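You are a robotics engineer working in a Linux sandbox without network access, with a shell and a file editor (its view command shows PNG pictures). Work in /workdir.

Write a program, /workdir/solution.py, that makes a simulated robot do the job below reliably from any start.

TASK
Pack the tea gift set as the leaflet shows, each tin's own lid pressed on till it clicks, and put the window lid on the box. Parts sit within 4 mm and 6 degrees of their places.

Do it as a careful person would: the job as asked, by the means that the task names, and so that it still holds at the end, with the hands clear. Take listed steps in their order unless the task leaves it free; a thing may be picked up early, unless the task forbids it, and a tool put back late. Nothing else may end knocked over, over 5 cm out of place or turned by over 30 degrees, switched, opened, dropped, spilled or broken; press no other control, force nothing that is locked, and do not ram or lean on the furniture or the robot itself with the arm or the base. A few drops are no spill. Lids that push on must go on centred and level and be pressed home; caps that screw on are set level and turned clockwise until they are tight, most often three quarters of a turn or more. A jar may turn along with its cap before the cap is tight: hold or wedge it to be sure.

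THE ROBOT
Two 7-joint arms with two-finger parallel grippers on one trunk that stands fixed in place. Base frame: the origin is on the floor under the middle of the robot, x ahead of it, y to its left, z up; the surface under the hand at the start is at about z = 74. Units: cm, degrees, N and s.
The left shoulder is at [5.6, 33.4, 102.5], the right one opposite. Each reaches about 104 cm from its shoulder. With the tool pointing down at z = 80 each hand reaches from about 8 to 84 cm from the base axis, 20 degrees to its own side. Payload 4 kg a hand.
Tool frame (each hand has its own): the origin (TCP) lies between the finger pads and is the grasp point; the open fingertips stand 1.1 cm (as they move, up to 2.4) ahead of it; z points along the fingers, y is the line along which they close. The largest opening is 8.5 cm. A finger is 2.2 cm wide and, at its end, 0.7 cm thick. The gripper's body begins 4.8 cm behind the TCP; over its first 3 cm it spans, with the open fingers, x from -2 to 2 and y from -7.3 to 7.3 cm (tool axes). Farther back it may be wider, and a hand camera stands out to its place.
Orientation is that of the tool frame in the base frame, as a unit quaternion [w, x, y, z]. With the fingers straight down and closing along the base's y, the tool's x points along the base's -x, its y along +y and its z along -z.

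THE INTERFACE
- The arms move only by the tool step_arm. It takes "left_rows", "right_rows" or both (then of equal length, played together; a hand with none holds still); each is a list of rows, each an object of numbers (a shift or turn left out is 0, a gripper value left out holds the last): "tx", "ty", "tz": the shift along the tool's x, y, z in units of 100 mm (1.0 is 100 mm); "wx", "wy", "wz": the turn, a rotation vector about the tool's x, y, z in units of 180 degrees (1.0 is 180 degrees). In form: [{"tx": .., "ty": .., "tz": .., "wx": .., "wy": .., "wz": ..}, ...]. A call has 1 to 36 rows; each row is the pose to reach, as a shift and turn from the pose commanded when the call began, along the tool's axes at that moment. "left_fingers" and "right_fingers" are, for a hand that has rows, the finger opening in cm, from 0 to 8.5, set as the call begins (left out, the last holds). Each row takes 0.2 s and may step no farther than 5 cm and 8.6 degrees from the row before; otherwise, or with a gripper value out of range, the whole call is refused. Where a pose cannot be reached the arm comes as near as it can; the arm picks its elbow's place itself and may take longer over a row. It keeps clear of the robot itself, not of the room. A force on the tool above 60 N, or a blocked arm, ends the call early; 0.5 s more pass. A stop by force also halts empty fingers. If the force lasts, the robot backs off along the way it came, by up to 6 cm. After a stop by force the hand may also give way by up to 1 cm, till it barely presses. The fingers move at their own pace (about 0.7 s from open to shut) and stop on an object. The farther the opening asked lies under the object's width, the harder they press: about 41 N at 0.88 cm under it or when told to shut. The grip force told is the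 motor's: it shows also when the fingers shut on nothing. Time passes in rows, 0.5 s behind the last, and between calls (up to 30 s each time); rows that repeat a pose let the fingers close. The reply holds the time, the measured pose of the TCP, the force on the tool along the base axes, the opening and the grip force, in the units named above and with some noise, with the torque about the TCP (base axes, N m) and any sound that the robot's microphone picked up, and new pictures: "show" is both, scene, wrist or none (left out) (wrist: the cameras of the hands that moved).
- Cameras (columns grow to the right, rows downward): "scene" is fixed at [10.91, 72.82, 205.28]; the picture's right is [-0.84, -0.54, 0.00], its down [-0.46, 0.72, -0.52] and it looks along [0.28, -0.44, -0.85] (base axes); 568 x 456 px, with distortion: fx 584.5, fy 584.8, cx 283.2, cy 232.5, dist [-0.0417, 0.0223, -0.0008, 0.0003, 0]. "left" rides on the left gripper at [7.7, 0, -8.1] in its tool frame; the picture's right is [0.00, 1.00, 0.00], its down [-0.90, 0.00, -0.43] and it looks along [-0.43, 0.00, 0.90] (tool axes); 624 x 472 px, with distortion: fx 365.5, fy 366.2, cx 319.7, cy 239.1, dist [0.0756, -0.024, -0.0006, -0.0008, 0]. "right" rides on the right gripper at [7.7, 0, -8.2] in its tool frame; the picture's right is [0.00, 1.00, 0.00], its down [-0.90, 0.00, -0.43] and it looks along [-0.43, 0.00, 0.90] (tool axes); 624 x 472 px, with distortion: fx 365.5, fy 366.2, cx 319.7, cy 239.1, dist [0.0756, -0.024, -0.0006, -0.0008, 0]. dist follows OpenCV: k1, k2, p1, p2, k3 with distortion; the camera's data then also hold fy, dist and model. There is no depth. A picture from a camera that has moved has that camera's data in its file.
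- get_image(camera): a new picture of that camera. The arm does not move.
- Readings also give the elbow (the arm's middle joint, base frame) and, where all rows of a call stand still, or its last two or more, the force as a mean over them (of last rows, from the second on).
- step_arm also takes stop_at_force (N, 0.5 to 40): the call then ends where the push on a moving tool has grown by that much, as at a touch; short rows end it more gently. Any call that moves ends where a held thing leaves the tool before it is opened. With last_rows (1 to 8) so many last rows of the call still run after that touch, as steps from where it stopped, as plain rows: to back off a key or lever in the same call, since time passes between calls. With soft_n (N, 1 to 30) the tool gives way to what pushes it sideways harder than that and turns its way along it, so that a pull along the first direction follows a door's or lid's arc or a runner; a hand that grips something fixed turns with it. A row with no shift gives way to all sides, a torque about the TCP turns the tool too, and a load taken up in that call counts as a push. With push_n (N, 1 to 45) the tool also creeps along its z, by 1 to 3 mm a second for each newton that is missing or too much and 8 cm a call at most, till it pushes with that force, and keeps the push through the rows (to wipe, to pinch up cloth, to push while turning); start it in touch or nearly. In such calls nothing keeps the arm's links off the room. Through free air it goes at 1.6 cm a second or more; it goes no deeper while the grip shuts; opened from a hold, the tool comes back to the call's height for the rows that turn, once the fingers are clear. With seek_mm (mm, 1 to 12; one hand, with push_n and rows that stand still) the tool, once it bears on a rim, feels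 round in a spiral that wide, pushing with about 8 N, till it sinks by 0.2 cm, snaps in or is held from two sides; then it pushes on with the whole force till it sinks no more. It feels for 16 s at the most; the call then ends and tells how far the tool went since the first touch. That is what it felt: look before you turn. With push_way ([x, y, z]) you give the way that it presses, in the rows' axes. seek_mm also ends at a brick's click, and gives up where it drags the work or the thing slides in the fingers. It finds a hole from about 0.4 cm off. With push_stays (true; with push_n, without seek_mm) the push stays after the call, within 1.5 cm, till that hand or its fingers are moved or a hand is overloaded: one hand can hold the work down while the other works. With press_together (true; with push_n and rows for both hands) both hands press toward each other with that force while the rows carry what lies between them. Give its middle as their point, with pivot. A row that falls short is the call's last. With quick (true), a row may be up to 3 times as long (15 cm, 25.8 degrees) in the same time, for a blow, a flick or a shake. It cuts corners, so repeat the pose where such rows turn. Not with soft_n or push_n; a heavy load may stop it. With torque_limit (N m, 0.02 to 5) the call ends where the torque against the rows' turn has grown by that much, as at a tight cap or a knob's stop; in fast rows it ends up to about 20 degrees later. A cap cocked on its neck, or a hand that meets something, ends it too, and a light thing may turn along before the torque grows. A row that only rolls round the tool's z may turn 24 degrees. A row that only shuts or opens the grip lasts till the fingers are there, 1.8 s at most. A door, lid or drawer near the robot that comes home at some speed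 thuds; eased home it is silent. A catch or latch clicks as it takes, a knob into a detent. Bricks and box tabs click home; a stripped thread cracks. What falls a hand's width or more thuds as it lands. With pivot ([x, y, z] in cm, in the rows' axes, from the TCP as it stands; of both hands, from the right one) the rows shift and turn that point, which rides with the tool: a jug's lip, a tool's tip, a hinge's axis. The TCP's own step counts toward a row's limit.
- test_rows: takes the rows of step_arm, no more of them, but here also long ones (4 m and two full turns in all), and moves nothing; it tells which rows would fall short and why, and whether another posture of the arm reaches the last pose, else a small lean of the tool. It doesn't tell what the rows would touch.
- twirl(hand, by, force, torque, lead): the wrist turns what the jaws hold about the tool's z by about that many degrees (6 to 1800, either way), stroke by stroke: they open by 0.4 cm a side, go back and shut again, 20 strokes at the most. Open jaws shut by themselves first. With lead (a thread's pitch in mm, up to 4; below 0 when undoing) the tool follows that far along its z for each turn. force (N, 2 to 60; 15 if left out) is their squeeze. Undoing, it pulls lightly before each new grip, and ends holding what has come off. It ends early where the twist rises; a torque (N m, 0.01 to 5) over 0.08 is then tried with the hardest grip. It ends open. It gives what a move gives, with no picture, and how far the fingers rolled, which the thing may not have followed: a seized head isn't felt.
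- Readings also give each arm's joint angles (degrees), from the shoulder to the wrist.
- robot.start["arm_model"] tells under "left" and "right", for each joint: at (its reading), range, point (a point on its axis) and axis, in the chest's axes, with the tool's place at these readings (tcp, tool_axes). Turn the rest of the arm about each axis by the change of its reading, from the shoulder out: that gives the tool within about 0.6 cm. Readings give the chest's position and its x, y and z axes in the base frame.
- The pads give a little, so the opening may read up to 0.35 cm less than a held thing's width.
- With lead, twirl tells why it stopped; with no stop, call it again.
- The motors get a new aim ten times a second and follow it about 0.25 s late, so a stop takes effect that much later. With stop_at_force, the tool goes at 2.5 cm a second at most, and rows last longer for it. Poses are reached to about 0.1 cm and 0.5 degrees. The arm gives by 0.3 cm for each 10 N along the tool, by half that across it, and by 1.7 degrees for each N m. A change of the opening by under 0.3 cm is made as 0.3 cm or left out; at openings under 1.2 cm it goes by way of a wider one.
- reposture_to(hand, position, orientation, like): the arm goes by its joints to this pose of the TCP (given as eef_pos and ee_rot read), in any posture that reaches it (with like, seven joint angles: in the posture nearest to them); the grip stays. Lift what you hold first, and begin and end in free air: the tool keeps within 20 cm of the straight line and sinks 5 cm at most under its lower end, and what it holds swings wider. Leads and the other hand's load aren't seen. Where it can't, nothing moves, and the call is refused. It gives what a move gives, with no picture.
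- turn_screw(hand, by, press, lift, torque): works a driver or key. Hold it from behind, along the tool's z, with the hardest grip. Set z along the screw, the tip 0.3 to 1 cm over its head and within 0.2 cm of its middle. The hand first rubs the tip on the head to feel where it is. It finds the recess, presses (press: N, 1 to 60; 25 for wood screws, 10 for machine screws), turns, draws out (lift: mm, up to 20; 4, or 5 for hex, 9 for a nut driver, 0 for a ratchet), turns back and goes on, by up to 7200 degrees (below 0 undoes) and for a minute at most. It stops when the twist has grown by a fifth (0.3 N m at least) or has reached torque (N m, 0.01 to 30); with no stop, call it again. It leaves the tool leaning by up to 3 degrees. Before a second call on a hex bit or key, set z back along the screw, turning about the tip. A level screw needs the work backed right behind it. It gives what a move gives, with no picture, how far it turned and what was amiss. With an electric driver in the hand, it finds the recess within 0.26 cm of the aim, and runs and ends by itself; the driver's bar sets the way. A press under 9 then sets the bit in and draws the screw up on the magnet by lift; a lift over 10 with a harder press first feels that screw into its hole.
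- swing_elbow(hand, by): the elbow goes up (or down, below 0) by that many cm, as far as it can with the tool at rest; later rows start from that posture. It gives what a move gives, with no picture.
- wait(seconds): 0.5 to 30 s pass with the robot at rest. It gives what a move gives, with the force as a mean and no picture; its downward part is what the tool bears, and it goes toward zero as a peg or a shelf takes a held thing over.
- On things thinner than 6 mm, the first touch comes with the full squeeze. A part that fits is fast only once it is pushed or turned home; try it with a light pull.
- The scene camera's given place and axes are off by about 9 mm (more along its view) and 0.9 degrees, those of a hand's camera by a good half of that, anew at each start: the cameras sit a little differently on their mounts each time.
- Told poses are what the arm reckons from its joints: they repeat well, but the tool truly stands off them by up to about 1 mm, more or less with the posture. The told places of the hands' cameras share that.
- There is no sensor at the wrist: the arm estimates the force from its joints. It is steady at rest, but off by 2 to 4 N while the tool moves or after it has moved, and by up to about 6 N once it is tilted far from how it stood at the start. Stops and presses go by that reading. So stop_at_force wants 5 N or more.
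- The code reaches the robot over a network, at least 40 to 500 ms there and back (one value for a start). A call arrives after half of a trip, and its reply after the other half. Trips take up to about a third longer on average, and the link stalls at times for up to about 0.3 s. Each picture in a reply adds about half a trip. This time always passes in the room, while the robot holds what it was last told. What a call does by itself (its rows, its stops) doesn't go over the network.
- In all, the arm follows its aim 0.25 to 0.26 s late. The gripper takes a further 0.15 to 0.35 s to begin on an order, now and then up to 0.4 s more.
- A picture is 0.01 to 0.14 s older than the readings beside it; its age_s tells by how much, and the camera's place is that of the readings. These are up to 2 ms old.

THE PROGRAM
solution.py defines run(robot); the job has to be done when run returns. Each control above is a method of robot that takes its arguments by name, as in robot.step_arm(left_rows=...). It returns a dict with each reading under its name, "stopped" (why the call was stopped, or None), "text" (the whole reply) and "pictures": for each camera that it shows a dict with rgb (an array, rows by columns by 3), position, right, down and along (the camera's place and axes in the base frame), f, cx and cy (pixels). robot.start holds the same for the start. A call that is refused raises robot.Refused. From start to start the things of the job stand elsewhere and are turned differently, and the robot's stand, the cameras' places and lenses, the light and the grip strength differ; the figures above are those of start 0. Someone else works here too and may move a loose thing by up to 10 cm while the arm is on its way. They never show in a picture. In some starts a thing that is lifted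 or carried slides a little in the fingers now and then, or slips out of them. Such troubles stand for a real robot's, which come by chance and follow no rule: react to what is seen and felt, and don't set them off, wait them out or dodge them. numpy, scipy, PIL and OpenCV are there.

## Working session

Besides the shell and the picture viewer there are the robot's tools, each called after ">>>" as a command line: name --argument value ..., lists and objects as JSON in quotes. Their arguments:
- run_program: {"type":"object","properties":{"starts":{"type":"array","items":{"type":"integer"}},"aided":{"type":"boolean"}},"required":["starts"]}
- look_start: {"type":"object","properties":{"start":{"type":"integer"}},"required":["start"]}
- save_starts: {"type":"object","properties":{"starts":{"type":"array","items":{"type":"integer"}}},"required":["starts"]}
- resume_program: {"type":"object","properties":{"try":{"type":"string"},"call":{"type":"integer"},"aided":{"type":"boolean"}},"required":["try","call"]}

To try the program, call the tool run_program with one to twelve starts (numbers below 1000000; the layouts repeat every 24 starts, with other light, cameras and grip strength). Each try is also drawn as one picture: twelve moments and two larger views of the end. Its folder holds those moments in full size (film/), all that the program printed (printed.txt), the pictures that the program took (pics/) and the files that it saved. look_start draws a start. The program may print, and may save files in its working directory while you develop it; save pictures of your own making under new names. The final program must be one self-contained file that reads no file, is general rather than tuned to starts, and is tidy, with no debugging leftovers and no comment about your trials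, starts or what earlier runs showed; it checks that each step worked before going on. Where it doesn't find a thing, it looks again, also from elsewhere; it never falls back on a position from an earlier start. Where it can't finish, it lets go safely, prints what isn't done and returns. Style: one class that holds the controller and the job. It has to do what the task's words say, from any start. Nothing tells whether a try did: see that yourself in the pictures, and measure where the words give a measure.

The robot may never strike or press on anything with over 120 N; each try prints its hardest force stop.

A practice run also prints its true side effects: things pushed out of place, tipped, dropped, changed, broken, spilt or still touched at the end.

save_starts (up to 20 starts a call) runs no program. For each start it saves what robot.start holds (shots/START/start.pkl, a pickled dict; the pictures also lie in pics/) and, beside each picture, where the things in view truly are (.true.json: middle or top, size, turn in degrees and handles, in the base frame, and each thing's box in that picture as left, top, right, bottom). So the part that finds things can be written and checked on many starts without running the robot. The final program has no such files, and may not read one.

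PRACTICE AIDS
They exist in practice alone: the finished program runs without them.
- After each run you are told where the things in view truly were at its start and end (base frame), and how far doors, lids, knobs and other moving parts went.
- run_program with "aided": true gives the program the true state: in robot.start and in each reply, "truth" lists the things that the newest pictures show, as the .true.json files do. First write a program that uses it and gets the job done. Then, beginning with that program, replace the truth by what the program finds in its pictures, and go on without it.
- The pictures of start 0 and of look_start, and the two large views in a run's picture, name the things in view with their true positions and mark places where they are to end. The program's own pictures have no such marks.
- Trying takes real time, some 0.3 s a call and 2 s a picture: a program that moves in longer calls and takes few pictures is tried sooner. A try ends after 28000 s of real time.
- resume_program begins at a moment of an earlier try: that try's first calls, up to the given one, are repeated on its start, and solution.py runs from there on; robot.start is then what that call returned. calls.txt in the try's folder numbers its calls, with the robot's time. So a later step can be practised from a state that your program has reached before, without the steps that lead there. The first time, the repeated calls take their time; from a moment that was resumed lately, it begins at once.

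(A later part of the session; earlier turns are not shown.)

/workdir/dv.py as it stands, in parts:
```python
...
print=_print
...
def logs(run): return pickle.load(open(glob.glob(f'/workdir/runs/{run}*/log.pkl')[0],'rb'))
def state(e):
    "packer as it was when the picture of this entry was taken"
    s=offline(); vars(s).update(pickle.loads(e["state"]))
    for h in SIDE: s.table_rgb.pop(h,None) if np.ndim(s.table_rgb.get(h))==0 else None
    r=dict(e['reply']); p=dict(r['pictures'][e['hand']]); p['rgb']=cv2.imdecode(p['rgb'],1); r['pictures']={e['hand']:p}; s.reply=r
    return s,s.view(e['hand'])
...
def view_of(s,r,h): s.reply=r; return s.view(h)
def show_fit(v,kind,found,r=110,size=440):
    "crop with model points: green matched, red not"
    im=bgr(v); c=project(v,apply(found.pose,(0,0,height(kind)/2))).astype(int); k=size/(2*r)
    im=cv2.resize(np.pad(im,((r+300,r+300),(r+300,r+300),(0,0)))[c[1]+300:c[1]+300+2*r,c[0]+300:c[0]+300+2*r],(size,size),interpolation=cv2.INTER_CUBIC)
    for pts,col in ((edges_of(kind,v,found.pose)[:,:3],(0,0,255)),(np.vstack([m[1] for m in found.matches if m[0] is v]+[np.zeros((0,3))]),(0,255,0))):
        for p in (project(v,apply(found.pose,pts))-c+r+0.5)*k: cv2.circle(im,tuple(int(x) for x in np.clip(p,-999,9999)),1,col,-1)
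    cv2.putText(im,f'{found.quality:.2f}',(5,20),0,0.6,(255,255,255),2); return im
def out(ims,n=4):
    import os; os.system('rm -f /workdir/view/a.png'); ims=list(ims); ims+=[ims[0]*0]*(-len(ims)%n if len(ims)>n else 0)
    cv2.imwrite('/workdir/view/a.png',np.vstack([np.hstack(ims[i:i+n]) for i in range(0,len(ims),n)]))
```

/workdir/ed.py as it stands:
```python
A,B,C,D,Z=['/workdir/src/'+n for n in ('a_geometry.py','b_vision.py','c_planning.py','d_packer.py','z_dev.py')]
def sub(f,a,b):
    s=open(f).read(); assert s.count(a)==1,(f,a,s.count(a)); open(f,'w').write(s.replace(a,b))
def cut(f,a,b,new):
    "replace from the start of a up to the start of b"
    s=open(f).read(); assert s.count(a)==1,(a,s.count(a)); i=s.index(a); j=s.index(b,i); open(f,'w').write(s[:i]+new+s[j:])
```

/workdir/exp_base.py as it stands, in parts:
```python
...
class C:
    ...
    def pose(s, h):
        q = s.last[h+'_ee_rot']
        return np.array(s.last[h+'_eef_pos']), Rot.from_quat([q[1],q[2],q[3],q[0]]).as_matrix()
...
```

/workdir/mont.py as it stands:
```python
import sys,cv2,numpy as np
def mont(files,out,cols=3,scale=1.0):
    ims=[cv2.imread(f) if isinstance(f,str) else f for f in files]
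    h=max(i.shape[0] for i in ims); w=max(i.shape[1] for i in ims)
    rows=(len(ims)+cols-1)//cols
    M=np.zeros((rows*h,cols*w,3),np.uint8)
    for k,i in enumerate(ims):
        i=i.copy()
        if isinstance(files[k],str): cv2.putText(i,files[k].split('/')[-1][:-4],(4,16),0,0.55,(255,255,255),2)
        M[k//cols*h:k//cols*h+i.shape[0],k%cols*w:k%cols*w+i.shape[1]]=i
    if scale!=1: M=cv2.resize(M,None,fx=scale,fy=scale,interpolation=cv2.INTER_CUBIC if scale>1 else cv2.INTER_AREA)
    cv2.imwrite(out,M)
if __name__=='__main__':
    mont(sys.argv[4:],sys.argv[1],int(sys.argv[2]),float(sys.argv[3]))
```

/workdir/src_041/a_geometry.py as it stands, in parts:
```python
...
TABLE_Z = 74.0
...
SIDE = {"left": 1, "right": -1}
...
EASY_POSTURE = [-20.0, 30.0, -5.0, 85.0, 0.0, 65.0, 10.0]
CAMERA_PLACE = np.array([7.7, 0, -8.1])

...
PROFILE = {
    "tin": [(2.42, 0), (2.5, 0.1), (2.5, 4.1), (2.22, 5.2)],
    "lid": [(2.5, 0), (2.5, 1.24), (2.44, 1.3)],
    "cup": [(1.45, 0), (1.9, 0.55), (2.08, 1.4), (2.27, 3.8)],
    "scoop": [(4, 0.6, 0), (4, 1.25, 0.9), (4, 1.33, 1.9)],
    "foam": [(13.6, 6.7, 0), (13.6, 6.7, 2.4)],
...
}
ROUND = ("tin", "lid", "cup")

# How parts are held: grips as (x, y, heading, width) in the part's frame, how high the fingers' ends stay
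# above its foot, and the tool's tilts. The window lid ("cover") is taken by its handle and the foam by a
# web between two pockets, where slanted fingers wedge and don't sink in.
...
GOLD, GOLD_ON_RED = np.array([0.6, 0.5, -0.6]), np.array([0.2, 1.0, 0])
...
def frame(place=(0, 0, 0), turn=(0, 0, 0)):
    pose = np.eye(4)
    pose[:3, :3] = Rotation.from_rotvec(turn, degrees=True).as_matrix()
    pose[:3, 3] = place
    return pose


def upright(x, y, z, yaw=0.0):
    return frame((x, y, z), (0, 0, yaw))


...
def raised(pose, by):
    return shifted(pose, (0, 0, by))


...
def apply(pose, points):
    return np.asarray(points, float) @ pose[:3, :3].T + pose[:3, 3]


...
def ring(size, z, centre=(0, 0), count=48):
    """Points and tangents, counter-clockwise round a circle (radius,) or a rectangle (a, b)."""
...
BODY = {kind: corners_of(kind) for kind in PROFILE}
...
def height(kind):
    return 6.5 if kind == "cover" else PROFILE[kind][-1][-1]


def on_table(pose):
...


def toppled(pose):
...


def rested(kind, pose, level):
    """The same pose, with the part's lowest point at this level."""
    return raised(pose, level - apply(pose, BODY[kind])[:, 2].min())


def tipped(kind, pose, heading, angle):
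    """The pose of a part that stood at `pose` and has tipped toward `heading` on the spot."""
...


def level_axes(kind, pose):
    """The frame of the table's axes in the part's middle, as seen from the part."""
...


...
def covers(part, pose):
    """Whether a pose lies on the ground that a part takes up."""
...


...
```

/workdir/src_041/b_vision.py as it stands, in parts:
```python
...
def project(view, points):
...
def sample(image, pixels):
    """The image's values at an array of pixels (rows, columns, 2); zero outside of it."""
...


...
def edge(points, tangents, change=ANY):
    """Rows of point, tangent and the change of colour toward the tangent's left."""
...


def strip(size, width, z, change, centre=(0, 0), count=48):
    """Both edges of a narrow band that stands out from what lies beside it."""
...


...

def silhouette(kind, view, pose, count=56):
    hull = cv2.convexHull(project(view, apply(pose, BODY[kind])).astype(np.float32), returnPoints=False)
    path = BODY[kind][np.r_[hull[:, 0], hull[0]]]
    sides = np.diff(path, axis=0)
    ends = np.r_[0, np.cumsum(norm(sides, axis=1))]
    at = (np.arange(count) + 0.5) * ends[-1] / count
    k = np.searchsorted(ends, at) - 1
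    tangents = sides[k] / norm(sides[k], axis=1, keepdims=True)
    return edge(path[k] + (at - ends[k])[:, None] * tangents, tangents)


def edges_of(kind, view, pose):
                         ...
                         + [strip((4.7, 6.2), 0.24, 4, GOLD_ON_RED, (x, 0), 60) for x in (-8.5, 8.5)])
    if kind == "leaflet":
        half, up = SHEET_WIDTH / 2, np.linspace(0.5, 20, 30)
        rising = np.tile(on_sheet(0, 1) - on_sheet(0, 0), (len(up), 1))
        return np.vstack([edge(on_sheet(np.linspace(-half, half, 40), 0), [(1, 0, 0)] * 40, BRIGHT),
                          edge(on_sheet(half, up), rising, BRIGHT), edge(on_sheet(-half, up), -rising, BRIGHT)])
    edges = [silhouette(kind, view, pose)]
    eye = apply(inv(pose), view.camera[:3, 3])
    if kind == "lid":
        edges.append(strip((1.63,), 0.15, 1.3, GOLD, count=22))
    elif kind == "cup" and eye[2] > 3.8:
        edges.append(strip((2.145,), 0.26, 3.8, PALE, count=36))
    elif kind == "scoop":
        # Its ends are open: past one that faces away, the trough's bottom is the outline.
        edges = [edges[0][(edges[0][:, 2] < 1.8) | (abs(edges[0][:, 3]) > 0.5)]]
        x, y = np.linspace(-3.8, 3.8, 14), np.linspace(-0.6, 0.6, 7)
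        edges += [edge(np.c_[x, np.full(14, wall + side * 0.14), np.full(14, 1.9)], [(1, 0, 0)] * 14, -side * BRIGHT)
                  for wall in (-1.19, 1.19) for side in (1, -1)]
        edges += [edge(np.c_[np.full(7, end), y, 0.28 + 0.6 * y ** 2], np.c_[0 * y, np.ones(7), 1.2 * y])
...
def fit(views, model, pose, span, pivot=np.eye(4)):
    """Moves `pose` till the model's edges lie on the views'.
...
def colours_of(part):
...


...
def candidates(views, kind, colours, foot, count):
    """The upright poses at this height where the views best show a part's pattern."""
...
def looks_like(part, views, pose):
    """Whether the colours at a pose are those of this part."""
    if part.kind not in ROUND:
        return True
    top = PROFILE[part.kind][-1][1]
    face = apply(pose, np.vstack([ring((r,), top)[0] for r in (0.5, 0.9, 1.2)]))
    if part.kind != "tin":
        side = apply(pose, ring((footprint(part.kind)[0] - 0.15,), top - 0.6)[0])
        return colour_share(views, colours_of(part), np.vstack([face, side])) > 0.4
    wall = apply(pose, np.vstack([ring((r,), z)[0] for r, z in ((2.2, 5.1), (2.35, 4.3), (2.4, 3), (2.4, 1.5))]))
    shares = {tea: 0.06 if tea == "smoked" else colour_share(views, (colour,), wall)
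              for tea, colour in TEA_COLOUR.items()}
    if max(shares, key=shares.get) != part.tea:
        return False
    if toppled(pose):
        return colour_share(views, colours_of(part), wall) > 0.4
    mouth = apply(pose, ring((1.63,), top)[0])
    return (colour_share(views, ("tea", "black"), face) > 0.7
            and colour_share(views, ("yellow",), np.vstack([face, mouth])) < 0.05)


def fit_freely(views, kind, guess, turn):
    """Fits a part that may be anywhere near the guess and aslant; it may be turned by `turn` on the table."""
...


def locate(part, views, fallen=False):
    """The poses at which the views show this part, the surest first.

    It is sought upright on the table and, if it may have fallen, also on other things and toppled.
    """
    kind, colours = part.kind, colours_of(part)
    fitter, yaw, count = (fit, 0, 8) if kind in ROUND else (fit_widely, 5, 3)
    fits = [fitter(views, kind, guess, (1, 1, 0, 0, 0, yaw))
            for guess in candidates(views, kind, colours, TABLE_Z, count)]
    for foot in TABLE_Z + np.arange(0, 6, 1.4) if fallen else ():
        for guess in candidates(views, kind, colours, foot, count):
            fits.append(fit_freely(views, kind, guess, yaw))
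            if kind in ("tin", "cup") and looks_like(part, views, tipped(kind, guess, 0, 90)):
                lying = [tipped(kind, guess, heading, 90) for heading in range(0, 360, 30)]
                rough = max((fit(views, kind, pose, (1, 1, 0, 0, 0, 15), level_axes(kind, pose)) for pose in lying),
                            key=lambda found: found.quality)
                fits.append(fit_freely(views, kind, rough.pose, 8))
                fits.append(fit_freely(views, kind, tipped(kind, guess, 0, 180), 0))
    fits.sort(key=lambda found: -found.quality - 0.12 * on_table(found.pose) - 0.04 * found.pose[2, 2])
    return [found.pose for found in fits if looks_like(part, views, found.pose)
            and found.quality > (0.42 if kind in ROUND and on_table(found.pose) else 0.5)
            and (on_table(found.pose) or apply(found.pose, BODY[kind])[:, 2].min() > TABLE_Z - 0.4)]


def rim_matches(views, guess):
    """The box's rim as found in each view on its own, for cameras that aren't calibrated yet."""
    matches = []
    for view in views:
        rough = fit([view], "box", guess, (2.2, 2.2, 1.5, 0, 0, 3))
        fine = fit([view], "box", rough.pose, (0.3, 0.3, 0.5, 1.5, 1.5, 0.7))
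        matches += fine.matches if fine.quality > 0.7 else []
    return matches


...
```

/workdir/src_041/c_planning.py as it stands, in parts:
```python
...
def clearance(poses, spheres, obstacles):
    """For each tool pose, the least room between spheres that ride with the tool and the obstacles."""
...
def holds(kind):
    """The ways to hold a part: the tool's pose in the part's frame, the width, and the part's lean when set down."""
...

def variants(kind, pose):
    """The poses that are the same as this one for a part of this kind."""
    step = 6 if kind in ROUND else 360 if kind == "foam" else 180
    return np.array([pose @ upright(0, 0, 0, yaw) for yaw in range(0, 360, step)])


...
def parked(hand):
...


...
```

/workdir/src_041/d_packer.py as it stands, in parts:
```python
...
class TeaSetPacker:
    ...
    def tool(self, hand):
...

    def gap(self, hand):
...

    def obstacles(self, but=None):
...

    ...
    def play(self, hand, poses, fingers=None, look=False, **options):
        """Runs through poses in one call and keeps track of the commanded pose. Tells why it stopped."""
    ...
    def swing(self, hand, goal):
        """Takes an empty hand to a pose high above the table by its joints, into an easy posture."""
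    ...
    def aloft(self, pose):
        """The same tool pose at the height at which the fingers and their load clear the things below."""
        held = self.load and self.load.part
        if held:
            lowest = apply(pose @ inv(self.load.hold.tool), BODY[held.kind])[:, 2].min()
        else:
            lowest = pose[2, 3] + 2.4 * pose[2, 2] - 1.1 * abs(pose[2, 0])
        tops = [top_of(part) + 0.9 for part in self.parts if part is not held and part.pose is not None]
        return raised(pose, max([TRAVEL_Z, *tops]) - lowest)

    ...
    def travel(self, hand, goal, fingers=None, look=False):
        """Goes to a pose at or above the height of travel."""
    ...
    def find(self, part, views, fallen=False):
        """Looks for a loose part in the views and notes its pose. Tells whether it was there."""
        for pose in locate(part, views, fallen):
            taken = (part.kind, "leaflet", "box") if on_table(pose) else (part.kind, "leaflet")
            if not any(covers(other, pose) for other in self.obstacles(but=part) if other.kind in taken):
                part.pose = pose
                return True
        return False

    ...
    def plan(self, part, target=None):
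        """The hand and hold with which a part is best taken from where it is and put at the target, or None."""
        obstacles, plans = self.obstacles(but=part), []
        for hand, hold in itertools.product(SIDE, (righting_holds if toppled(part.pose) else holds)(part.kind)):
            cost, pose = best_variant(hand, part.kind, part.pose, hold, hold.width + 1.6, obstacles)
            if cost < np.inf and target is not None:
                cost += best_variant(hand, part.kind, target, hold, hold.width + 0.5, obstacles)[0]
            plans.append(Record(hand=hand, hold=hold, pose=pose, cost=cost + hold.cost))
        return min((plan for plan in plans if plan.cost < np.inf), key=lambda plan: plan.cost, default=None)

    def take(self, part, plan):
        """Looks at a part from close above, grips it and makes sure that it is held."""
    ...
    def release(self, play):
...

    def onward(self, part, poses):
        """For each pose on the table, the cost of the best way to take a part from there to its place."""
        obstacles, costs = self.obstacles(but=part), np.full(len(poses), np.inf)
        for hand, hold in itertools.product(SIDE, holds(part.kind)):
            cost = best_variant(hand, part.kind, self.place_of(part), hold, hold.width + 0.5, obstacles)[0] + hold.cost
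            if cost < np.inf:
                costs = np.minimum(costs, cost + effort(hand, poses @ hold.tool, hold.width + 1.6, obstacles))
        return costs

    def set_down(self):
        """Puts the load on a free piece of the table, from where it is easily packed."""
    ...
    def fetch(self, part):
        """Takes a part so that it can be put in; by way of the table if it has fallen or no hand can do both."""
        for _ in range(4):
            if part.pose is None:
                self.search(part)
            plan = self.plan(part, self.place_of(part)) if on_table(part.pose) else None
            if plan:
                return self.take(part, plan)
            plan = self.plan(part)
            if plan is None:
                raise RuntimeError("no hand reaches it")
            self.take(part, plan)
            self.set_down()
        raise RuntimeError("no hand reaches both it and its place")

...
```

```bash
cd /workdir && cat runs/042_start161/dev.txt runs/043_start161/dev.txt runs/044_start161/dev.txt; cat e6.py; cat t29.py; python3 - <<'EOF'
from dv import *
for run in ('044','045'):
    L=logs(run); print(run,[(e['n'],e['hand']) for e in L])
    seen={}
    for e in L:
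        for t in e['reply'].get('truth',[]):
            if 'lid' in t['name'] and 'window' not in t['name']: seen[t['name']]=t
    for t in seen.values(): print(t)
EOF
```

```text
[81 251]     right at [ 58.49 -15.66  79.75] e [0.04 0.03 0.36] F [0.0, -0.9, -0.9]  
[81 251] TAKE jasmine lid left tilt 0 lean [0. 0. 0.] from [46.   27.54 74.  ] cost 5.5
[84 260]   note jasmine lid q 0.97 [ 0.08 -0.17  0.  ] tilt 0.0 take 
[87 268]   load q 1.00 moved [-0.02 -0.01 -0.  ] [ 0.  -0.7  0. ] | fit [ 0.26 -0.12 -0.05] tilt 0.7/0 | before [ 0.29 -0.12 -0.05] tilt 0.1/0 gap 4.99
[90 276] SAB jasmine lid [74.74 26.45] [([68.8, 26.4, 74.6], 180)] [-31.88  17.71]
[90 276] TAKE oolong lid right tilt 0 lean [0. 0. 0.] from [ 69.18 -13.89  74.  ] cost 6.1
[92 284]   note oolong lid q 1.00 [-0.03  0.07  0.  ] tilt 0.0 take 
[95 292]   load q 0.99 moved [ 0.    0.12 -0.01] [ 0.  -0.7 -0. ] | fit [-0.02  0.1  -0.06] tilt 0.8/0 | before [ 0.04 -0.   -0.05] tilt 0.2/0 gap 4.99
[98 299] SAB oolong lid [63.94  2.  ] [] [-7.12  7.62]
[98 299] TAKE rose lid left tilt 7 lean [0. 0. 0.] from [59.32 16.01 74.  ] cost 6.1
[100 309]   note rose lid q 0.80 [ 0.13 -0.12  0.  ] tilt 0.0 take 
[103 316]   load q 0.99 moved [ 0.01  0.01 -0.01] [ 0.  -0.9 -0. ] | fit ? | before ? gap 4.99
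[106 323] SAB rose lid [67.4   6.99] [] [-12.21  10.94]
[106 323] TAKE smoked lid right tilt 0 lean [0. 0. 0.] from [41.75 -5.94 74.  ] cost 5.5
[108 332]   note smoked lid q 1.00 [-0.04  0.07  0.  ] tilt 0.0 take 
[111 340]   load q 0.97 moved [-0.    0.11  0.02] [ 0.  -0.8  0. ] | fit ? | before ? gap 4.99
[114 347] SAB smoked lid [55.02 -2.68] [] [-2.18 -1.15]
[81 251]     right at [ 58.49 -15.66  79.75] e [0.04 0.03 0.36] F [0.1, -1.0, -0.9]  
[81 251] TAKE jasmine lid left tilt 0 lean [0. 0. 0.] from [46.   27.54 74.  ] cost 5.5
[84 260]   note jasmine lid q 0.99 [ 0.05 -0.16  0.  ] tilt 0.0 take 
[87 268]   load q 0.99 moved [0.   0.03 0.  ] [-0.  -0.7 -0. ] | fit [ 0.26 -0.1  -0.05] tilt 0.7/0 | before [ 0.25 -0.13 -0.05] tilt 0.0/0 gap 4.99
[90 276] SAB jasmine lid [78.45 29.54] [([77.8, 34.7, 74.6], 180)] [-35.07  21.31]
[90 276] TAKE oolong lid right tilt 0 lean [0. 0. 0.] from [ 69.18 -13.89  74.  ] cost 6.1
[92 285]   note oolong lid q 1.00 [-0.02  0.08  0.  ] tilt 0.0 take 
[95 293]   load q 0.97 moved [0.03 0.09 0.  ] [ 0.  -0.8 -0. ] | fit [ 0.03  0.17 -0.05] tilt 0.8/0 | before [ 0.06  0.08 -0.05] tilt 0.1/0 gap 4.99
[98 300] SAB oolong lid [ 47.73 -10.93] [] [ 6.28 -8.2 ]
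[98 300] TAKE rose lid left tilt 7 lean [0. 0. 0.] from [59.32 16.01 74.  ] cost 6.1
[100 309]   note rose lid q 0.81 [ 0.13 -0.13  0.  ] tilt 0.0 take 
[103 316]   load q 0.97 moved [-0.03  0.02 -0.03] [-0.  -1.1 -0. ] | fit ? | before ? gap 4.99
[106 324] SAB rose lid [70.34  2.68] [] [-7.98 14.  ]
[106 324] TAKE smoked lid right tilt 0 lean [0. 0. 0.] from [41.75 -5.94 74.  ] cost 5.5
[108 333]   note smoked lid q 0.96 [-0.04  0.09  0.  ] tilt 0.0 take 
[111 341]   load q 0.95 moved [0.06 0.08 0.02] [ 0.  -0.6 -0. ] | fit ? | before ? gap 4.99
[114 348] SAB smoked lid [53.35  5.87] [] [-10.68  -3.08]
[141 422]     left at [48.14 52.04 97.68] e [ 0.14  0.04 -0.32] F [0.6, -1.1, -0.1]  
def exp(self):
    self.look_round(); self.look_round()
from dv import *
ims=[]
for run in sys.argv[1:]:
    L=logs(run)
    for e in L:
        s,v=state(e)
        if not s.load and 7.3<s.gap(e['hand'])<7.7: ims.append(cv2.resize(bgr(v,False),(390,295))); print(e['n'],[(t['name'],t['centre'],t['tilt']) for t in e['reply']['truth'] if 'tin lid' in t['name'] or t['tilt']>3])
out(ims,4)
044 [(117, 'right'), (119, 'right'), (121, 'right'), (123, 'right'), (126, 'left'), (128, 'left'), (130, 'left'), (132, 'left'), (134, 'left'), (136, 'left'), (138, 'left'), (140, 'left'), (143, 'right'), (145, 'right'), (147, 'right'), (149, 'right')]
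045 [(117, 'right'), (119, 'right'), (121, 'right'), (123, 'right'), (126, 'left'), (128, 'left'), (130, 'left'), (132, 'left'), (134, 'left'), (136, 'left'), (138, 'left'), (140, 'left'), (143, 'right'), (145, 'right'), (147, 'right'), (149, 'right')]
```

```bash
cd /workdir && cat > t30.py <<'EOF'
"locate fallen lids in the look_round views of a run"
from dv import *
ims=[]
for run in sys.argv[1:]:
    L=logs(run)
    for half in (L[:8],L[8:])[:1]:
        SV=[state(e) for e in half]; s=SV[0][0]; views=[v for _,v in SV]
        for lid in s.lids.values():
            t=time.time(); poses=locate(lid,views,True)
            print(run,lid.name,f'{time.time()-t:.1f}s',[(apply(p,(0,0,.65)).round(1).tolist(),round(np.degrees(np.arccos(np.clip(p[2,2],-1,1))))) for p in poses[:3]])
            p=poses[0] if poses else (candidates(views,'lid',colours_of(lid),75,1)+[None])[0]
            if p is None: continue
            f=fit(views,'lid',p,(0.01,0.01,0,0,0,0))
            vs=sorted(views,key=lambda v:-sample(v.clear,project(v,p[None,None,:3,3]))[0,0]/norm(v.camera[:3,3]-p[:3,3]))[:2]
            ims+=[show_fit(v,'lid',f,r=40,size=300) for v in vs]
out(ims,4)
EOF
python3 t30.py 044 045
```

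```text
044 jasmine lid 4.0s [([99.6, -0.3, 74.6], 0), ([99.7, -0.3, 74.6], 0), ([78.0, 34.8, 74.6], 0)]
044 oolong lid 4.3s [([99.9, 3.3, 74.6], 0), ([99.4, 3.6, 75.4], 7), ([42.4, -10.9, 74.6], 0)]
044 rose lid 3.9s [([98.1, 8.0, 77.6], 0), ([99.6, 7.8, 74.6], 0), ([66.9, -1.3, 74.6], 0)]
044 smoked lid 6.3s [([53.6, 5.6, 77.4], 11), ([53.6, 5.6, 77.4], 11), ([52.8, 6.1, 79.5], 3)]
045 jasmine lid 3.6s [([69.0, 26.6, 74.6], 0), ([69.0, 26.6, 74.6], 1), ([69.0, 26.6, 74.7], 4)]
045 oolong lid 3.6s [([99.9, 3.3, 74.6], 0), ([99.8, 3.3, 74.8], 1), ([68.1, 1.6, 74.6], 0)]
045 rose lid 3.8s [([98.1, 7.8, 77.6], 1), ([99.9, 7.3, 74.6], 0), ([98.8, 7.6, 76.4], 0)]
045 smoked lid 6.1s []
```

View /workdir/view/a.png

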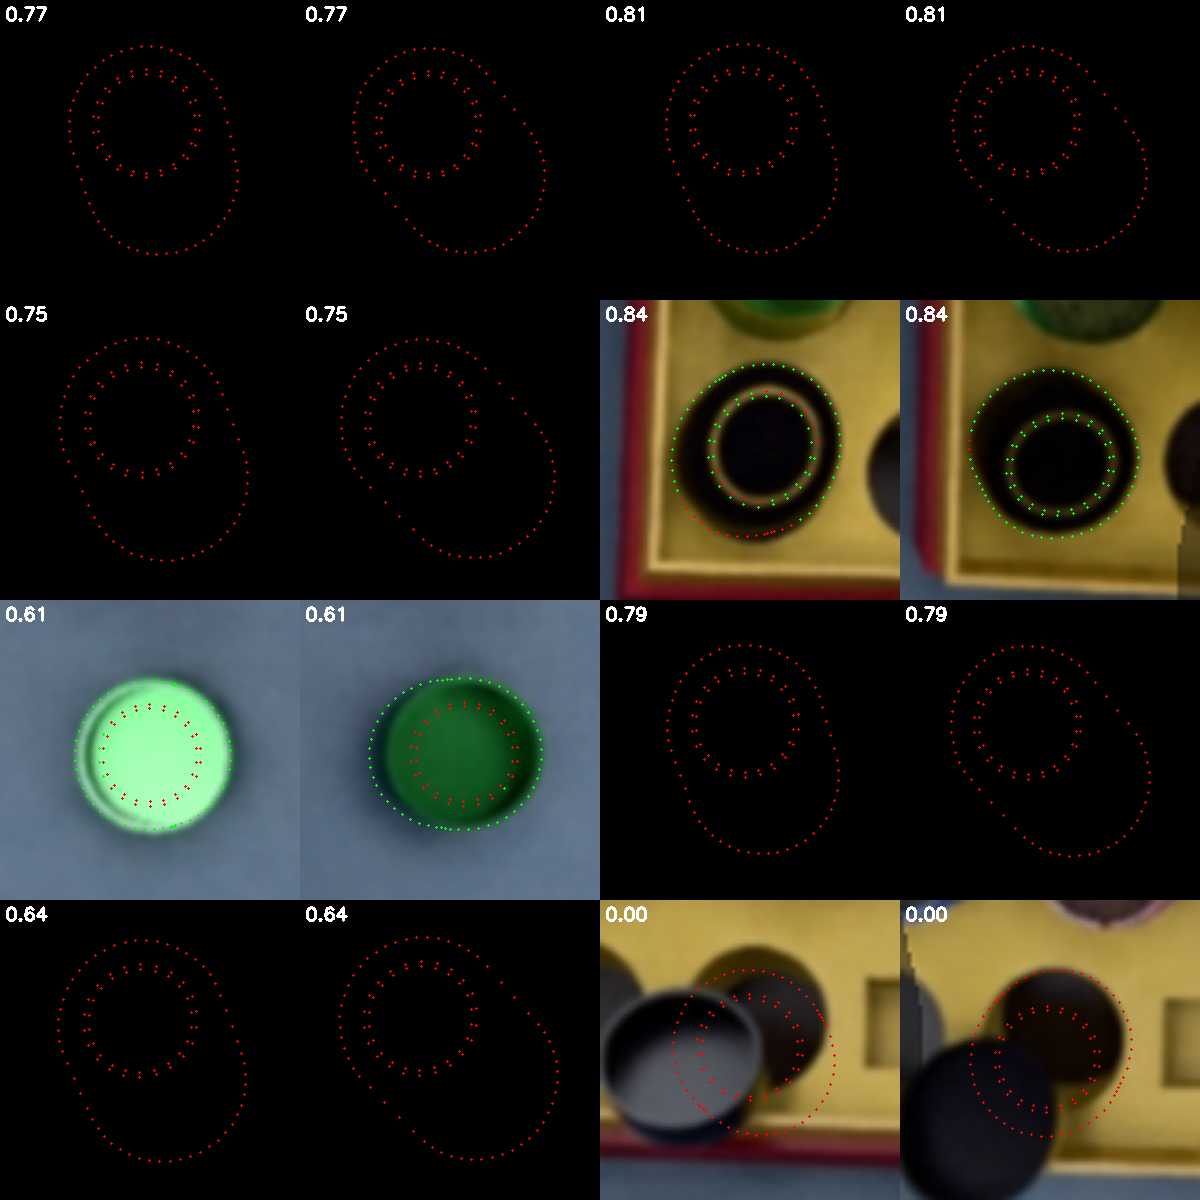

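```bash
cd /workdir && cat > t31.py <<'EOF'
"gold ring quality for upright lids in surveys and for flipped ones"
from dv import *
RING=strip((1.63,),0.15,1.3,GOLD,count=22)
def ringq(views,pose): return fit(views,RING,pose,(0.1,0.1,0,0,0,0)).quality
for run,places in (('044',{'jasmine':(78,34.8),'oolong':(42.4,-10.9),'rose':(66.9,-1.3)}),('045',{'jasmine':(69,26.6),'oolong':(68.1,1.6)})):
    L=logs(run)
    for half in (L[:8],L[8:]):
        views=[state(e)[1] for e in half]
        for tea,xy in places.items():
            f=fit(views,'lid',upright(*xy,74),(1,1,0,0,0,0)); print(run,tea,f'{f.quality:.2f} ring {ringq(views,f.pose):.2f}')
R=[]
for f in sorted(glob.glob('/workdir/runs/0[34]*/log.pkl'),reverse=True):
    L=pickle.load(open(f,'rb'))
    if L[0]['n']>10 or len(L)<20: continue
    later=[e for e in L if pickle.loads(e['state'])['ground']][0]; s=state(later)[0]
    es=[e for e in L if e['n']<later['n'] and abs(e['reply'][e['hand']+'_eef_pos'][2]-111.3)<1][:8]
    views=[]
    for e in es:
        r=dict(e['reply']); p=dict(r['pictures'][e['hand']]); p['rgb']=cv2.imdecode(p['rgb'],1); r['pictures']={e['hand']:p}; views.append(view_of(s,r,e['hand']))
    for lid in s.lids.values():
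        if lid.pose is not None: R.append((round(ringq(views,lid.pose),2),round(fit(views,'lid',lid.pose,(0.1,0.1,0,0,0,0)).quality,2),lid.tea,f.split('/')[-2]))
R.sort(); print(len(R),R[:14],np.percentile([r[0] for r in R],[5,25,50]))
EOF
python3 t31.py
```

```text
044 jasmine 0.56 ring 0.02
044 oolong 0.52 ring 0.06
044 rose 0.49 ring 0.12
044 jasmine 0.59 ring 0.03
044 oolong 0.53 ring 0.02
044 rose 0.49 ring 0.11
045 jasmine 0.61 ring 0.07
045 oolong 0.44 ring 0.06
045 jasmine 0.51 ring 0.05
045 oolong 0.48 ring 0.04
144 [(np.float64(0.41), np.float64(0.63), 'rose', '039_start156'), (np.float64(0.5), np.float64(0.67), 'rose', '031_start136'), (np.float64(0.53), np.float64(0.75), 'rose', '039_start148'), (np.float64(0.53), np.float64(0.77), 'rose', '041_start167'), (np.float64(0.55), np.float64(0.71), 'rose', '039_start155'), (np.float64(0.55), np.float64(0.72), 'rose', '039_start158'), (np.float64(0.56), np.float64(0.75), 'rose', '036_start143'), (np.float64(0.56), np.float64(0.83), 'jasmine', '036_start139'), (np.float64(0.59), np.float64(0.69), 'rose', '041_start161'), (np.float64(0.6), np.float64(0.76), 'rose', '039_start147'), (np.float64(0.6), np.float64(0.8), 'jasmine', '036_start146'), (np.float64(0.62), np.float64(0.72), 'jasmine', '039_start155'), (np.float64(0.62), np.float64(0.74), 'oolong', '039_start154'), (np.float64(0.62), np.float64(0.79), 'rose', '036_start146')] [0.56 0.71 0.86]
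```

```bash
cd /workdir && python3 - <<'EOF'
from ed import *
sub(A,'''ROUND = ("tin", "lid", "cup")
''','''ROUND = ("tin", "lid", "cup")
# The angles from upright at which round parts may come to rest after a fall.
FALLS = {"tin": (90, 180), "cup": (90, 180), "lid": (30, 60, 90, 120, 150, 180)}
''')
sub(A,'''def rested(kind''','''def upturned(kind, pose):
    return kind == "lid" and pose[2, 2] < -0.5


def flipped(kind, pose):
    return pose @ frame((0, 0, height(kind)), (0, 180, 0))


def rested(kind''')
sub(B,'''def silhouette(''','''def lid_ring():
    return strip((1.63,), 0.15, 1.3, GOLD, count=22)


def silhouette(''')
sub(B,'''    if kind == "lid":
        edges.append(strip((1.63,), 0.15, 1.3, GOLD, count=22))
''','''    if kind == "lid" and eye[2] > 1.3:
        edges.append(lid_ring())
''')
sub(B,'''        return True
    top = PROFILE''','''        return True
    if upturned(part.kind, pose) and fit(views, lid_ring(), flipped("lid", pose), (0.1, 0.1, 0, 0, 0, 0)).quality > 0.25:
        return False
    top = PROFILE''')
cut(B,'''            if kind in ("tin", "cup") and looks_like(part, views, tipped''','''    fits.sort(''','''            for angle in FALLS[kind] if kind in FALLS and looks_like(part, views, tipped(kind, guess, 0, 90)) else ():
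                lying = [tipped(kind, guess, heading, angle) for heading in range(0, 360, 30 if angle < 180 else 360)]
                rough = max((fit(views, kind, pose, (1, 1, 0, 0, 0, 15), level_axes(kind, pose)) for pose in lying),
                            key=lambda found: found.quality)
                fits.append(fit_freely(views, kind, rough.pose, 8))
''')
EOF
cat > t30.py <<'EOF'
"locate fallen lids in the look_round views of a run"
from dv import *
ims=[]
for run in sys.argv[1:]:
    L=logs(run)
    for half in (L[:8],L[8:])[:1]:
        SV=[state(e) for e in half]; s=SV[0][0]; views=[v for _,v in SV]
        for lid in s.lids.values():
            t=time.time(); poses=[p for p in locate(lid,views,True) if not covers(s.leaflet,p)]
            print(run,lid.name,f'{time.time()-t:.1f}s',[(apply(p,(0,0,.65)).round(1).tolist(),round(np.degrees(np.arccos(np.clip(p[2,2],-1,1)))),round(float(fit(views,'lid',p,(0.01,0.01,0,0,0,0)).quality),2)) for p in poses[:5]],flush=True)
            p=poses[0] if poses else (candidates(views,'lid',colours_of(lid),75,1)+[None])[0]
            if p is None: continue
            f=fit(views,'lid',p,(0.01,0.01,0,0,0,0))
            vs=sorted(views,key=lambda v:-sample(v.clear,project(v,p[None,None,:3,3]))[0,0]/norm(v.camera[:3,3]-p[:3,3]))[:2]
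            ims+=[show_fit(v,'lid',f,r=40,size=260) for v in vs]
out(ims,4)
EOF
timeout 570 python3 t30.py 044 045
```

```text
044 jasmine lid 23.8s [([78.0, 34.8, 74.6], 0, 0.56), ([77.3, 32.5, 80.1], 150, 0.65), ([78.1, 34.8, 74.3], 1, 0.55), ([77.2, 32.5, 80.1], 156, 0.62), ([77.4, 35.5, 77.1], 111, 0.62)]
044 oolong lid 27.4s [([42.4, -10.9, 74.8], 173, 0.91), ([42.4, -10.9, 74.7], 178, 0.9), ([42.3, -10.8, 75.8], 151, 0.75), ([42.3, -10.8, 75.8], 150, 0.73), ([42.4, -10.9, 74.6], 0, 0.52)]
044 rose lid 28.4s [([67.0, -1.5, 75.5], 164, 0.83), ([66.9, -1.3, 74.7], 180, 0.8), ([66.9, -2.0, 76.7], 122, 0.75), ([67.0, -1.5, 75.6], 168, 0.76), ([66.9, -1.5, 75.4], 163, 0.75)]
044 smoked lid 123.9s [([52.7, -6.1, 75.9], 140, 1.0), ([53.0, -0.4, 75.7], 150, 1.0), ([53.5, 5.9, 75.8], 150, 1.0), ([52.8, -0.4, 76.1], 142, 0.93), ([53.6, 5.6, 77.4], 11, 0.84)]
045 jasmine lid 31.5s [([69.0, 26.6, 74.6], 179, 0.98), ([69.0, 26.4, 75.6], 179, 0.82), ([69.0, 26.6, 74.6], 0, 0.61), ([69.0, 26.4, 75.6], 163, 0.77), ([69.0, 26.3, 75.9], 138, 0.74)]
045 oolong lid 26.6s [([68.1, 1.4, 76.0], 148, 0.8), ([68.2, 1.3, 75.9], 150, 0.79), ([68.2, 1.5, 74.4], 177, 0.78), ([68.1, 1.4, 76.0], 176, 0.75), ([68.1, 1.4, 76.0], 180, 0.73)]
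045 rose lid 27.4s [([65.0, 8.2, 76.4], 117, 0.67), ([64.8, 8.2, 76.6], 103, 0.6), ([65.0, 8.2, 76.7], 72, 0.57), ([63.8, 7.4, 78.1], 121, 0.59), ([65.2, 8.3, 76.8], 142, 0.59)]
045 smoked lid 140.1s [([53.1, 5.4, 75.8], 150, 1.0), ([50.8, -4.1, 78.6], 143, 0.86), ([50.8, -4.1, 78.5], 149, 0.86), ([50.8, -4.1, 78.5], 168, 0.79), ([52.7, -0.1, 76.5], 153, 0.78)]
```

View /workdir/view/a.png

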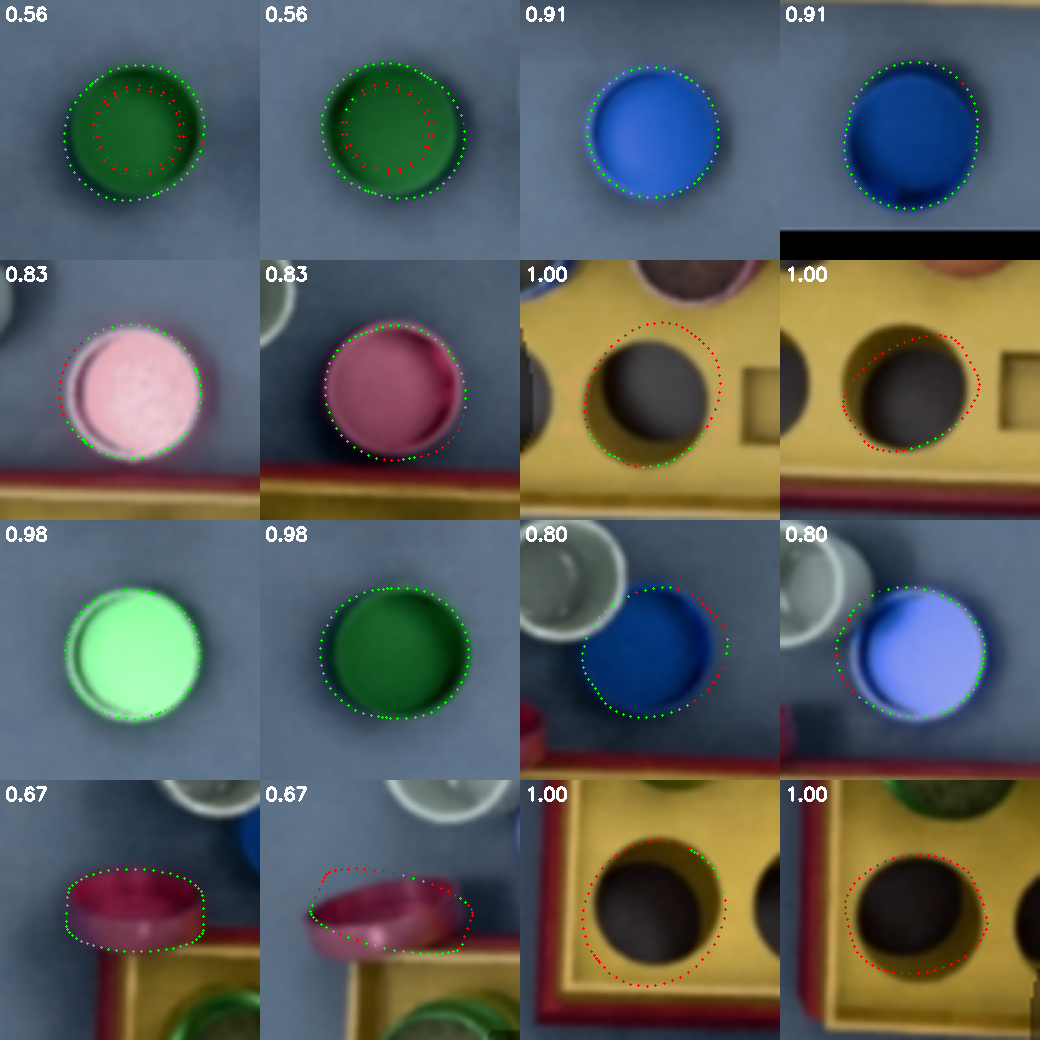

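```bash
cd /workdir && python3 - <<'EOF'
from ed import *
sub(B,'''        edges.append(lid_ring())
''','''        edges.append(lid_ring())
    elif kind == "lid" and eye[2] < 0:
        floor = edge(*ring((2.35,), 1.2, count=24))
        through_mouth = floor[:, :2] + (eye[:2] - floor[:, :2]) * 1.2 / (1.2 - eye[2])
        edges += [edge(*ring((2.43,), 0, count=24)), floor[norm(through_mouth, axis=1) < 2.1]]
''')
cut(B,'''    fits = [fitter(views, kind, guess, (1, 1, 0, 0, 0, yaw))''','''    for foot in TABLE_Z''','''    guesses = candidates(views, kind, colours, TABLE_Z, count)
    if fallen and kind == "lid":
        guesses += [flipped(kind, guess) for guess in guesses]
    fits = [fitter(views, kind, guess, (1, 1, 0, 0, 0, yaw)) for guess in guesses]
''')
sub(B,'''    fits.sort(key=lambda found: -found.quality - 0.12 * on_table(found.pose) - 0.04 * found.pose[2, 2])
''','''    fits.sort(key=lambda found: -found.quality - 0.04 * found.pose[2, 2]
              - 0.12 * (on_table(found.pose) or on_table(flipped(kind, found.pose))))
''')
sub('t30.py','if not covers(s.leaflet,p)]','if not covers(s.leaflet,p) and not (toppled(p) and clearance(p[None],np.array([[0,0,.65,0]]),s.obstacles(lid))[0]<0)]')
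sub('t30.py','(L[:8],L[8:])[:1]','(L[:8],L[8:])[HALF:HALF+1]')
sub('t30.py','for run in sys.argv[1:]:','HALF=int(sys.argv[1])\nfor run in sys.argv[2:]:')
EOF
timeout 570 python3 t30.py 0 044 045
```

```text
044 jasmine lid 29.6s [([78.0, 34.8, 74.6], 180, 0.91), ([78.1, 34.8, 74.3], 179, 0.95), ([78.0, 34.8, 74.6], 0, 0.56), ([78.1, 34.8, 74.3], 1, 0.55), ([76.4, 32.5, 81.4], 150, 0.55)]
044 oolong lid 38.1s [([42.4, -10.9, 74.6], 180, 0.93), ([42.4, -10.9, 74.7], 179, 0.92), ([42.4, -10.9, 74.7], 178, 0.92), ([42.4, -10.9, 74.6], 0, 0.52), ([42.4, -10.8, 75.6], 154, 0.64)]
044 rose lid 46.5s [([67.0, -1.3, 74.6], 180, 0.83), ([66.9, -1.3, 74.7], 177, 0.84), ([67.0, -1.5, 75.4], 164, 0.83), ([66.9, -1.4, 75.2], 158, 0.81), ([66.9, -1.3, 74.7], 176, 0.82)]
044 smoked lid 137.7s [([53.6, 5.6, 77.4], 11, 0.84), ([53.6, 5.6, 77.4], 11, 0.83), ([53.6, 5.6, 77.4], 18, 0.78), ([53.5, 5.6, 77.6], 30, 0.68), ([53.6, 5.5, 77.2], 16, 0.67)]
045 jasmine lid 40.1s [([69.0, 26.6, 74.6], 180, 0.92), ([69.0, 26.6, 74.5], 179, 0.97), ([69.0, 26.6, 74.7], 170, 0.91), ([69.0, 26.6, 74.6], 0, 0.61), ([69.0, 26.4, 75.6], 180, 0.76)]
045 oolong lid 32.7s [([68.1, 1.4, 74.6], 180, 0.79), ([68.2, 1.5, 74.6], 176, 0.82), ([68.2, 1.5, 74.5], 179, 0.81), ([68.1, 1.5, 75.6], 150, 0.76), ([68.1, 1.3, 75.5], 156, 0.72)]
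045 rose lid 29.8s [([65.0, 8.1, 76.3], 118, 0.65), ([65.4, 7.6, 78.0], 118, 0.59), ([65.0, 8.2, 77.0], 68, 0.54), ([64.6, 7.6, 77.8], 64, 0.53), ([65.5, 8.4, 76.6], 89, 0.52)]
045 smoked lid 183.6s [([50.8, -4.2, 78.4], 157, 0.75), ([50.7, -4.1, 78.3], 150, 0.74), ([87.6, 74.6, 77.9], 117, 0.71), ([50.7, -4.1, 78.4], 172, 0.72), ([85.8, 72.3, 82.2], 114, 0.7)]
```

View /workdir/view/a.png

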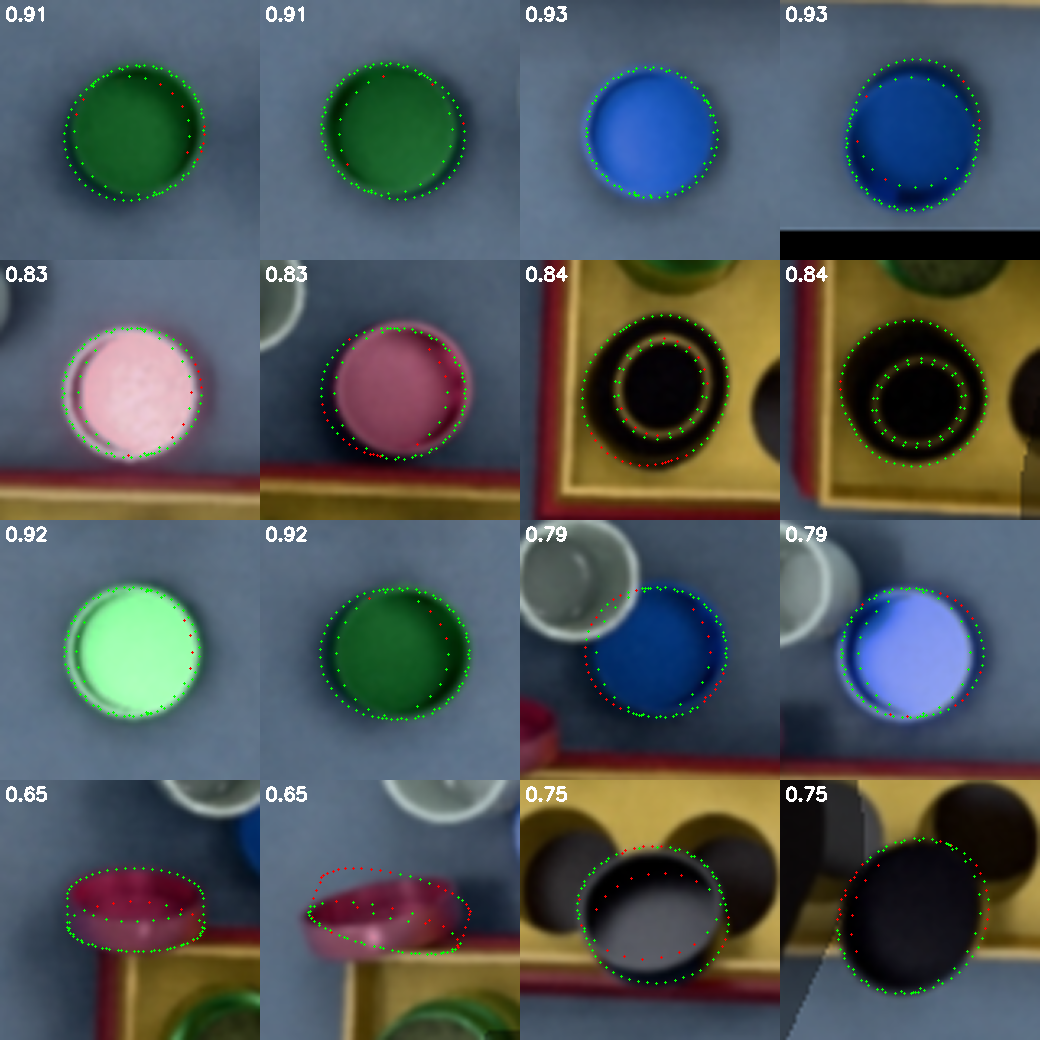

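```bash
cd /workdir && python3 - <<'EOF'
from ed import *
cut(B,'''    return [found.pose for found in fits if looks_like''','''def rim_matches''','''    return [found.pose for found in fits if found.quality > (0.42 if kind in ROUND and on_table(found.pose) else 0.5)
            and (on_table(found.pose) or len(found.matches) > 1 and lowest_of(kind, found.pose) > TABLE_Z - 0.4)
            and looks_like(part, views, found.pose)]


''')
sub(A,'''def rested(kind, pose, level):
    """The same pose, with the part's lowest point at this level."""
    return raised(pose, level - apply(pose, BODY[kind])[:, 2].min())
''','''def lowest_of(kind, pose):
    return apply(pose, BODY[kind])[:, 2].min()


def rested(kind, pose, level):
    """The same pose, with the part's lowest point at this level."""
    return raised(pose, level - lowest_of(kind, pose))
''')
sub(D,"lowest = apply(pose @ inv(self.load.hold.tool), BODY[held.kind])[:, 2].min()","lowest = lowest_of(held.kind, pose @ inv(self.load.hold.tool))")
sub(C,'''def variants(''','''def holds_for(part):
    """The ways to hold a part as it lies."""
    if upturned(part.kind, part.pose):
        return [Record(**{**vars(hold), "tool": flipped("lid", np.eye(4)) @ hold.tool}) for hold in holds("lid")]
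    return (righting_holds if toppled(part.pose) else holds)(part.kind)


def variants(''')
sub(D,"(righting_holds if toppled(part.pose) else holds)(part.kind)):","holds_for(part)):")
sub(D,'''            if not any(covers(other, pose) for other in self.obstacles(but=part) if other.kind in taken):
''','''            others, middle = self.obstacles(but=part), np.array([(0, 0, height(part.kind) / 2, 0)])
            sunk = toppled(pose) and clearance(pose[None], middle, others)[0] < 0
            if not sunk and not any(covers(other, pose) for other in others if other.kind in taken):
''')
sub(D,'''    def onward(self''','''    def hand_over(self):
        """Passes an upturned lid to the other hand, which takes it from its top; the hands face each other."""
        lid, giver, given = self.load.part, self.load.hand, self.load.hold
        taker, taken = next(hand for hand in SIDE if hand != giver), next(holds("lid"))
        meeting = frame(MEETING_PLACE, (90 * SIDE[giver], 0, 0)) @ upright(0, 0, 0, -90 * SIDE[giver])
        crosswise = meeting @ upright(0, 0, 0, 90 * SIDE[giver]) @ taken.tool
        self.travel(giver, parked(giver))
        self.swing(giver, meeting @ given.tool)
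        self.swing(taker, crosswise @ frame((0, 0, -6)))
        self.play(taker, [crosswise @ frame((0, 0, z)) for z in (-6, -6, -6, -4.5, -3, -2, -1, -0.5, 0)], fingers=7)
        self.play(taker, [crosswise] * 4, fingers=taken.width - 0.95)
        self.release(2)
        self.play(giver, [self.aim[giver] @ frame((0, 0, -z)) for z in (1, 3, 6, 8)])
        for hand in (giver, taker):
            self.swing(hand, parked(hand))
        self.working = taker
        if abs(self.gap(taker) - taken.width) > 0.4:
            raise RuntimeError("the other hand didn't get it")
        self.load, lid.pose = Record(part=lid, hand=taker, hold=taken), self.tool(taker) @ inv(taken.tool)

    def onward(self''')
sub(D,'''            self.take(part, plan)
            self.set_down()
''','''            self.take(part, plan)
            if upturned(part.kind, plan.pose):
                self.hand_over()
            self.set_down()
''')
sub(A,'''CAMERA_PLACE = ''','''MEETING_PLACE = (48, 0, 96)
CAMERA_PLACE = ''')
EOF
python3 - <<'EOF'
import os; os.chdir('/workdir')
from dv import *
for giver in SIDE:
    meeting = frame(MEETING_PLACE, (90 * SIDE[giver], 0, 0)) @ upright(0, 0, 0, -90 * SIDE[giver])
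    for h in list(holds('lid'))[::5]:
        print(giver,'giver\n',(meeting@flipped('lid',np.eye(4))@h.tool).round(2))
    print('taker\n',(meeting @ upright(0, 0, 0, 90 * SIDE[giver]) @ next(holds('lid')).tool).round(2))
EOF
```

```text
left giver
 [[-0.   -1.   -0.   48.  ]
 [ 0.    0.   -1.    1.05]
 [ 1.   -0.    0.   96.  ]
 [ 0.    0.    0.    1.  ]]
left giver
 [[-0.   -1.   -0.   48.  ]
 [ 0.57  0.   -0.82  1.3 ]
 [ 0.82 -0.    0.57 95.08]
 [ 0.    0.    0.    1.  ]]
taker
 [[ 1.    0.    0.   48.  ]
 [ 0.   -0.    1.   -2.35]
 [ 0.   -1.   -0.   96.  ]
 [ 0.    0.    0.    1.  ]]
right giver
 [[-0.    1.    0.   48.  ]
 [-0.   -0.    1.   -1.05]
 [ 1.    0.    0.   96.  ]
 [ 0.    0.    0.    1.  ]]
right giver
 [[-0.    1.   -0.   48.  ]
 [-0.57 -0.    0.82 -1.3 ]
 [ 0.82  0.    0.57 95.08]
 [ 0.    0.    0.    1.  ]]
taker
 [[ 1.    0.    0.   48.  ]
 [ 0.   -0.   -1.    2.35]
 [ 0.    1.   -0.   96.  ]
 [ 0.    0.    0.    1.  ]]
```

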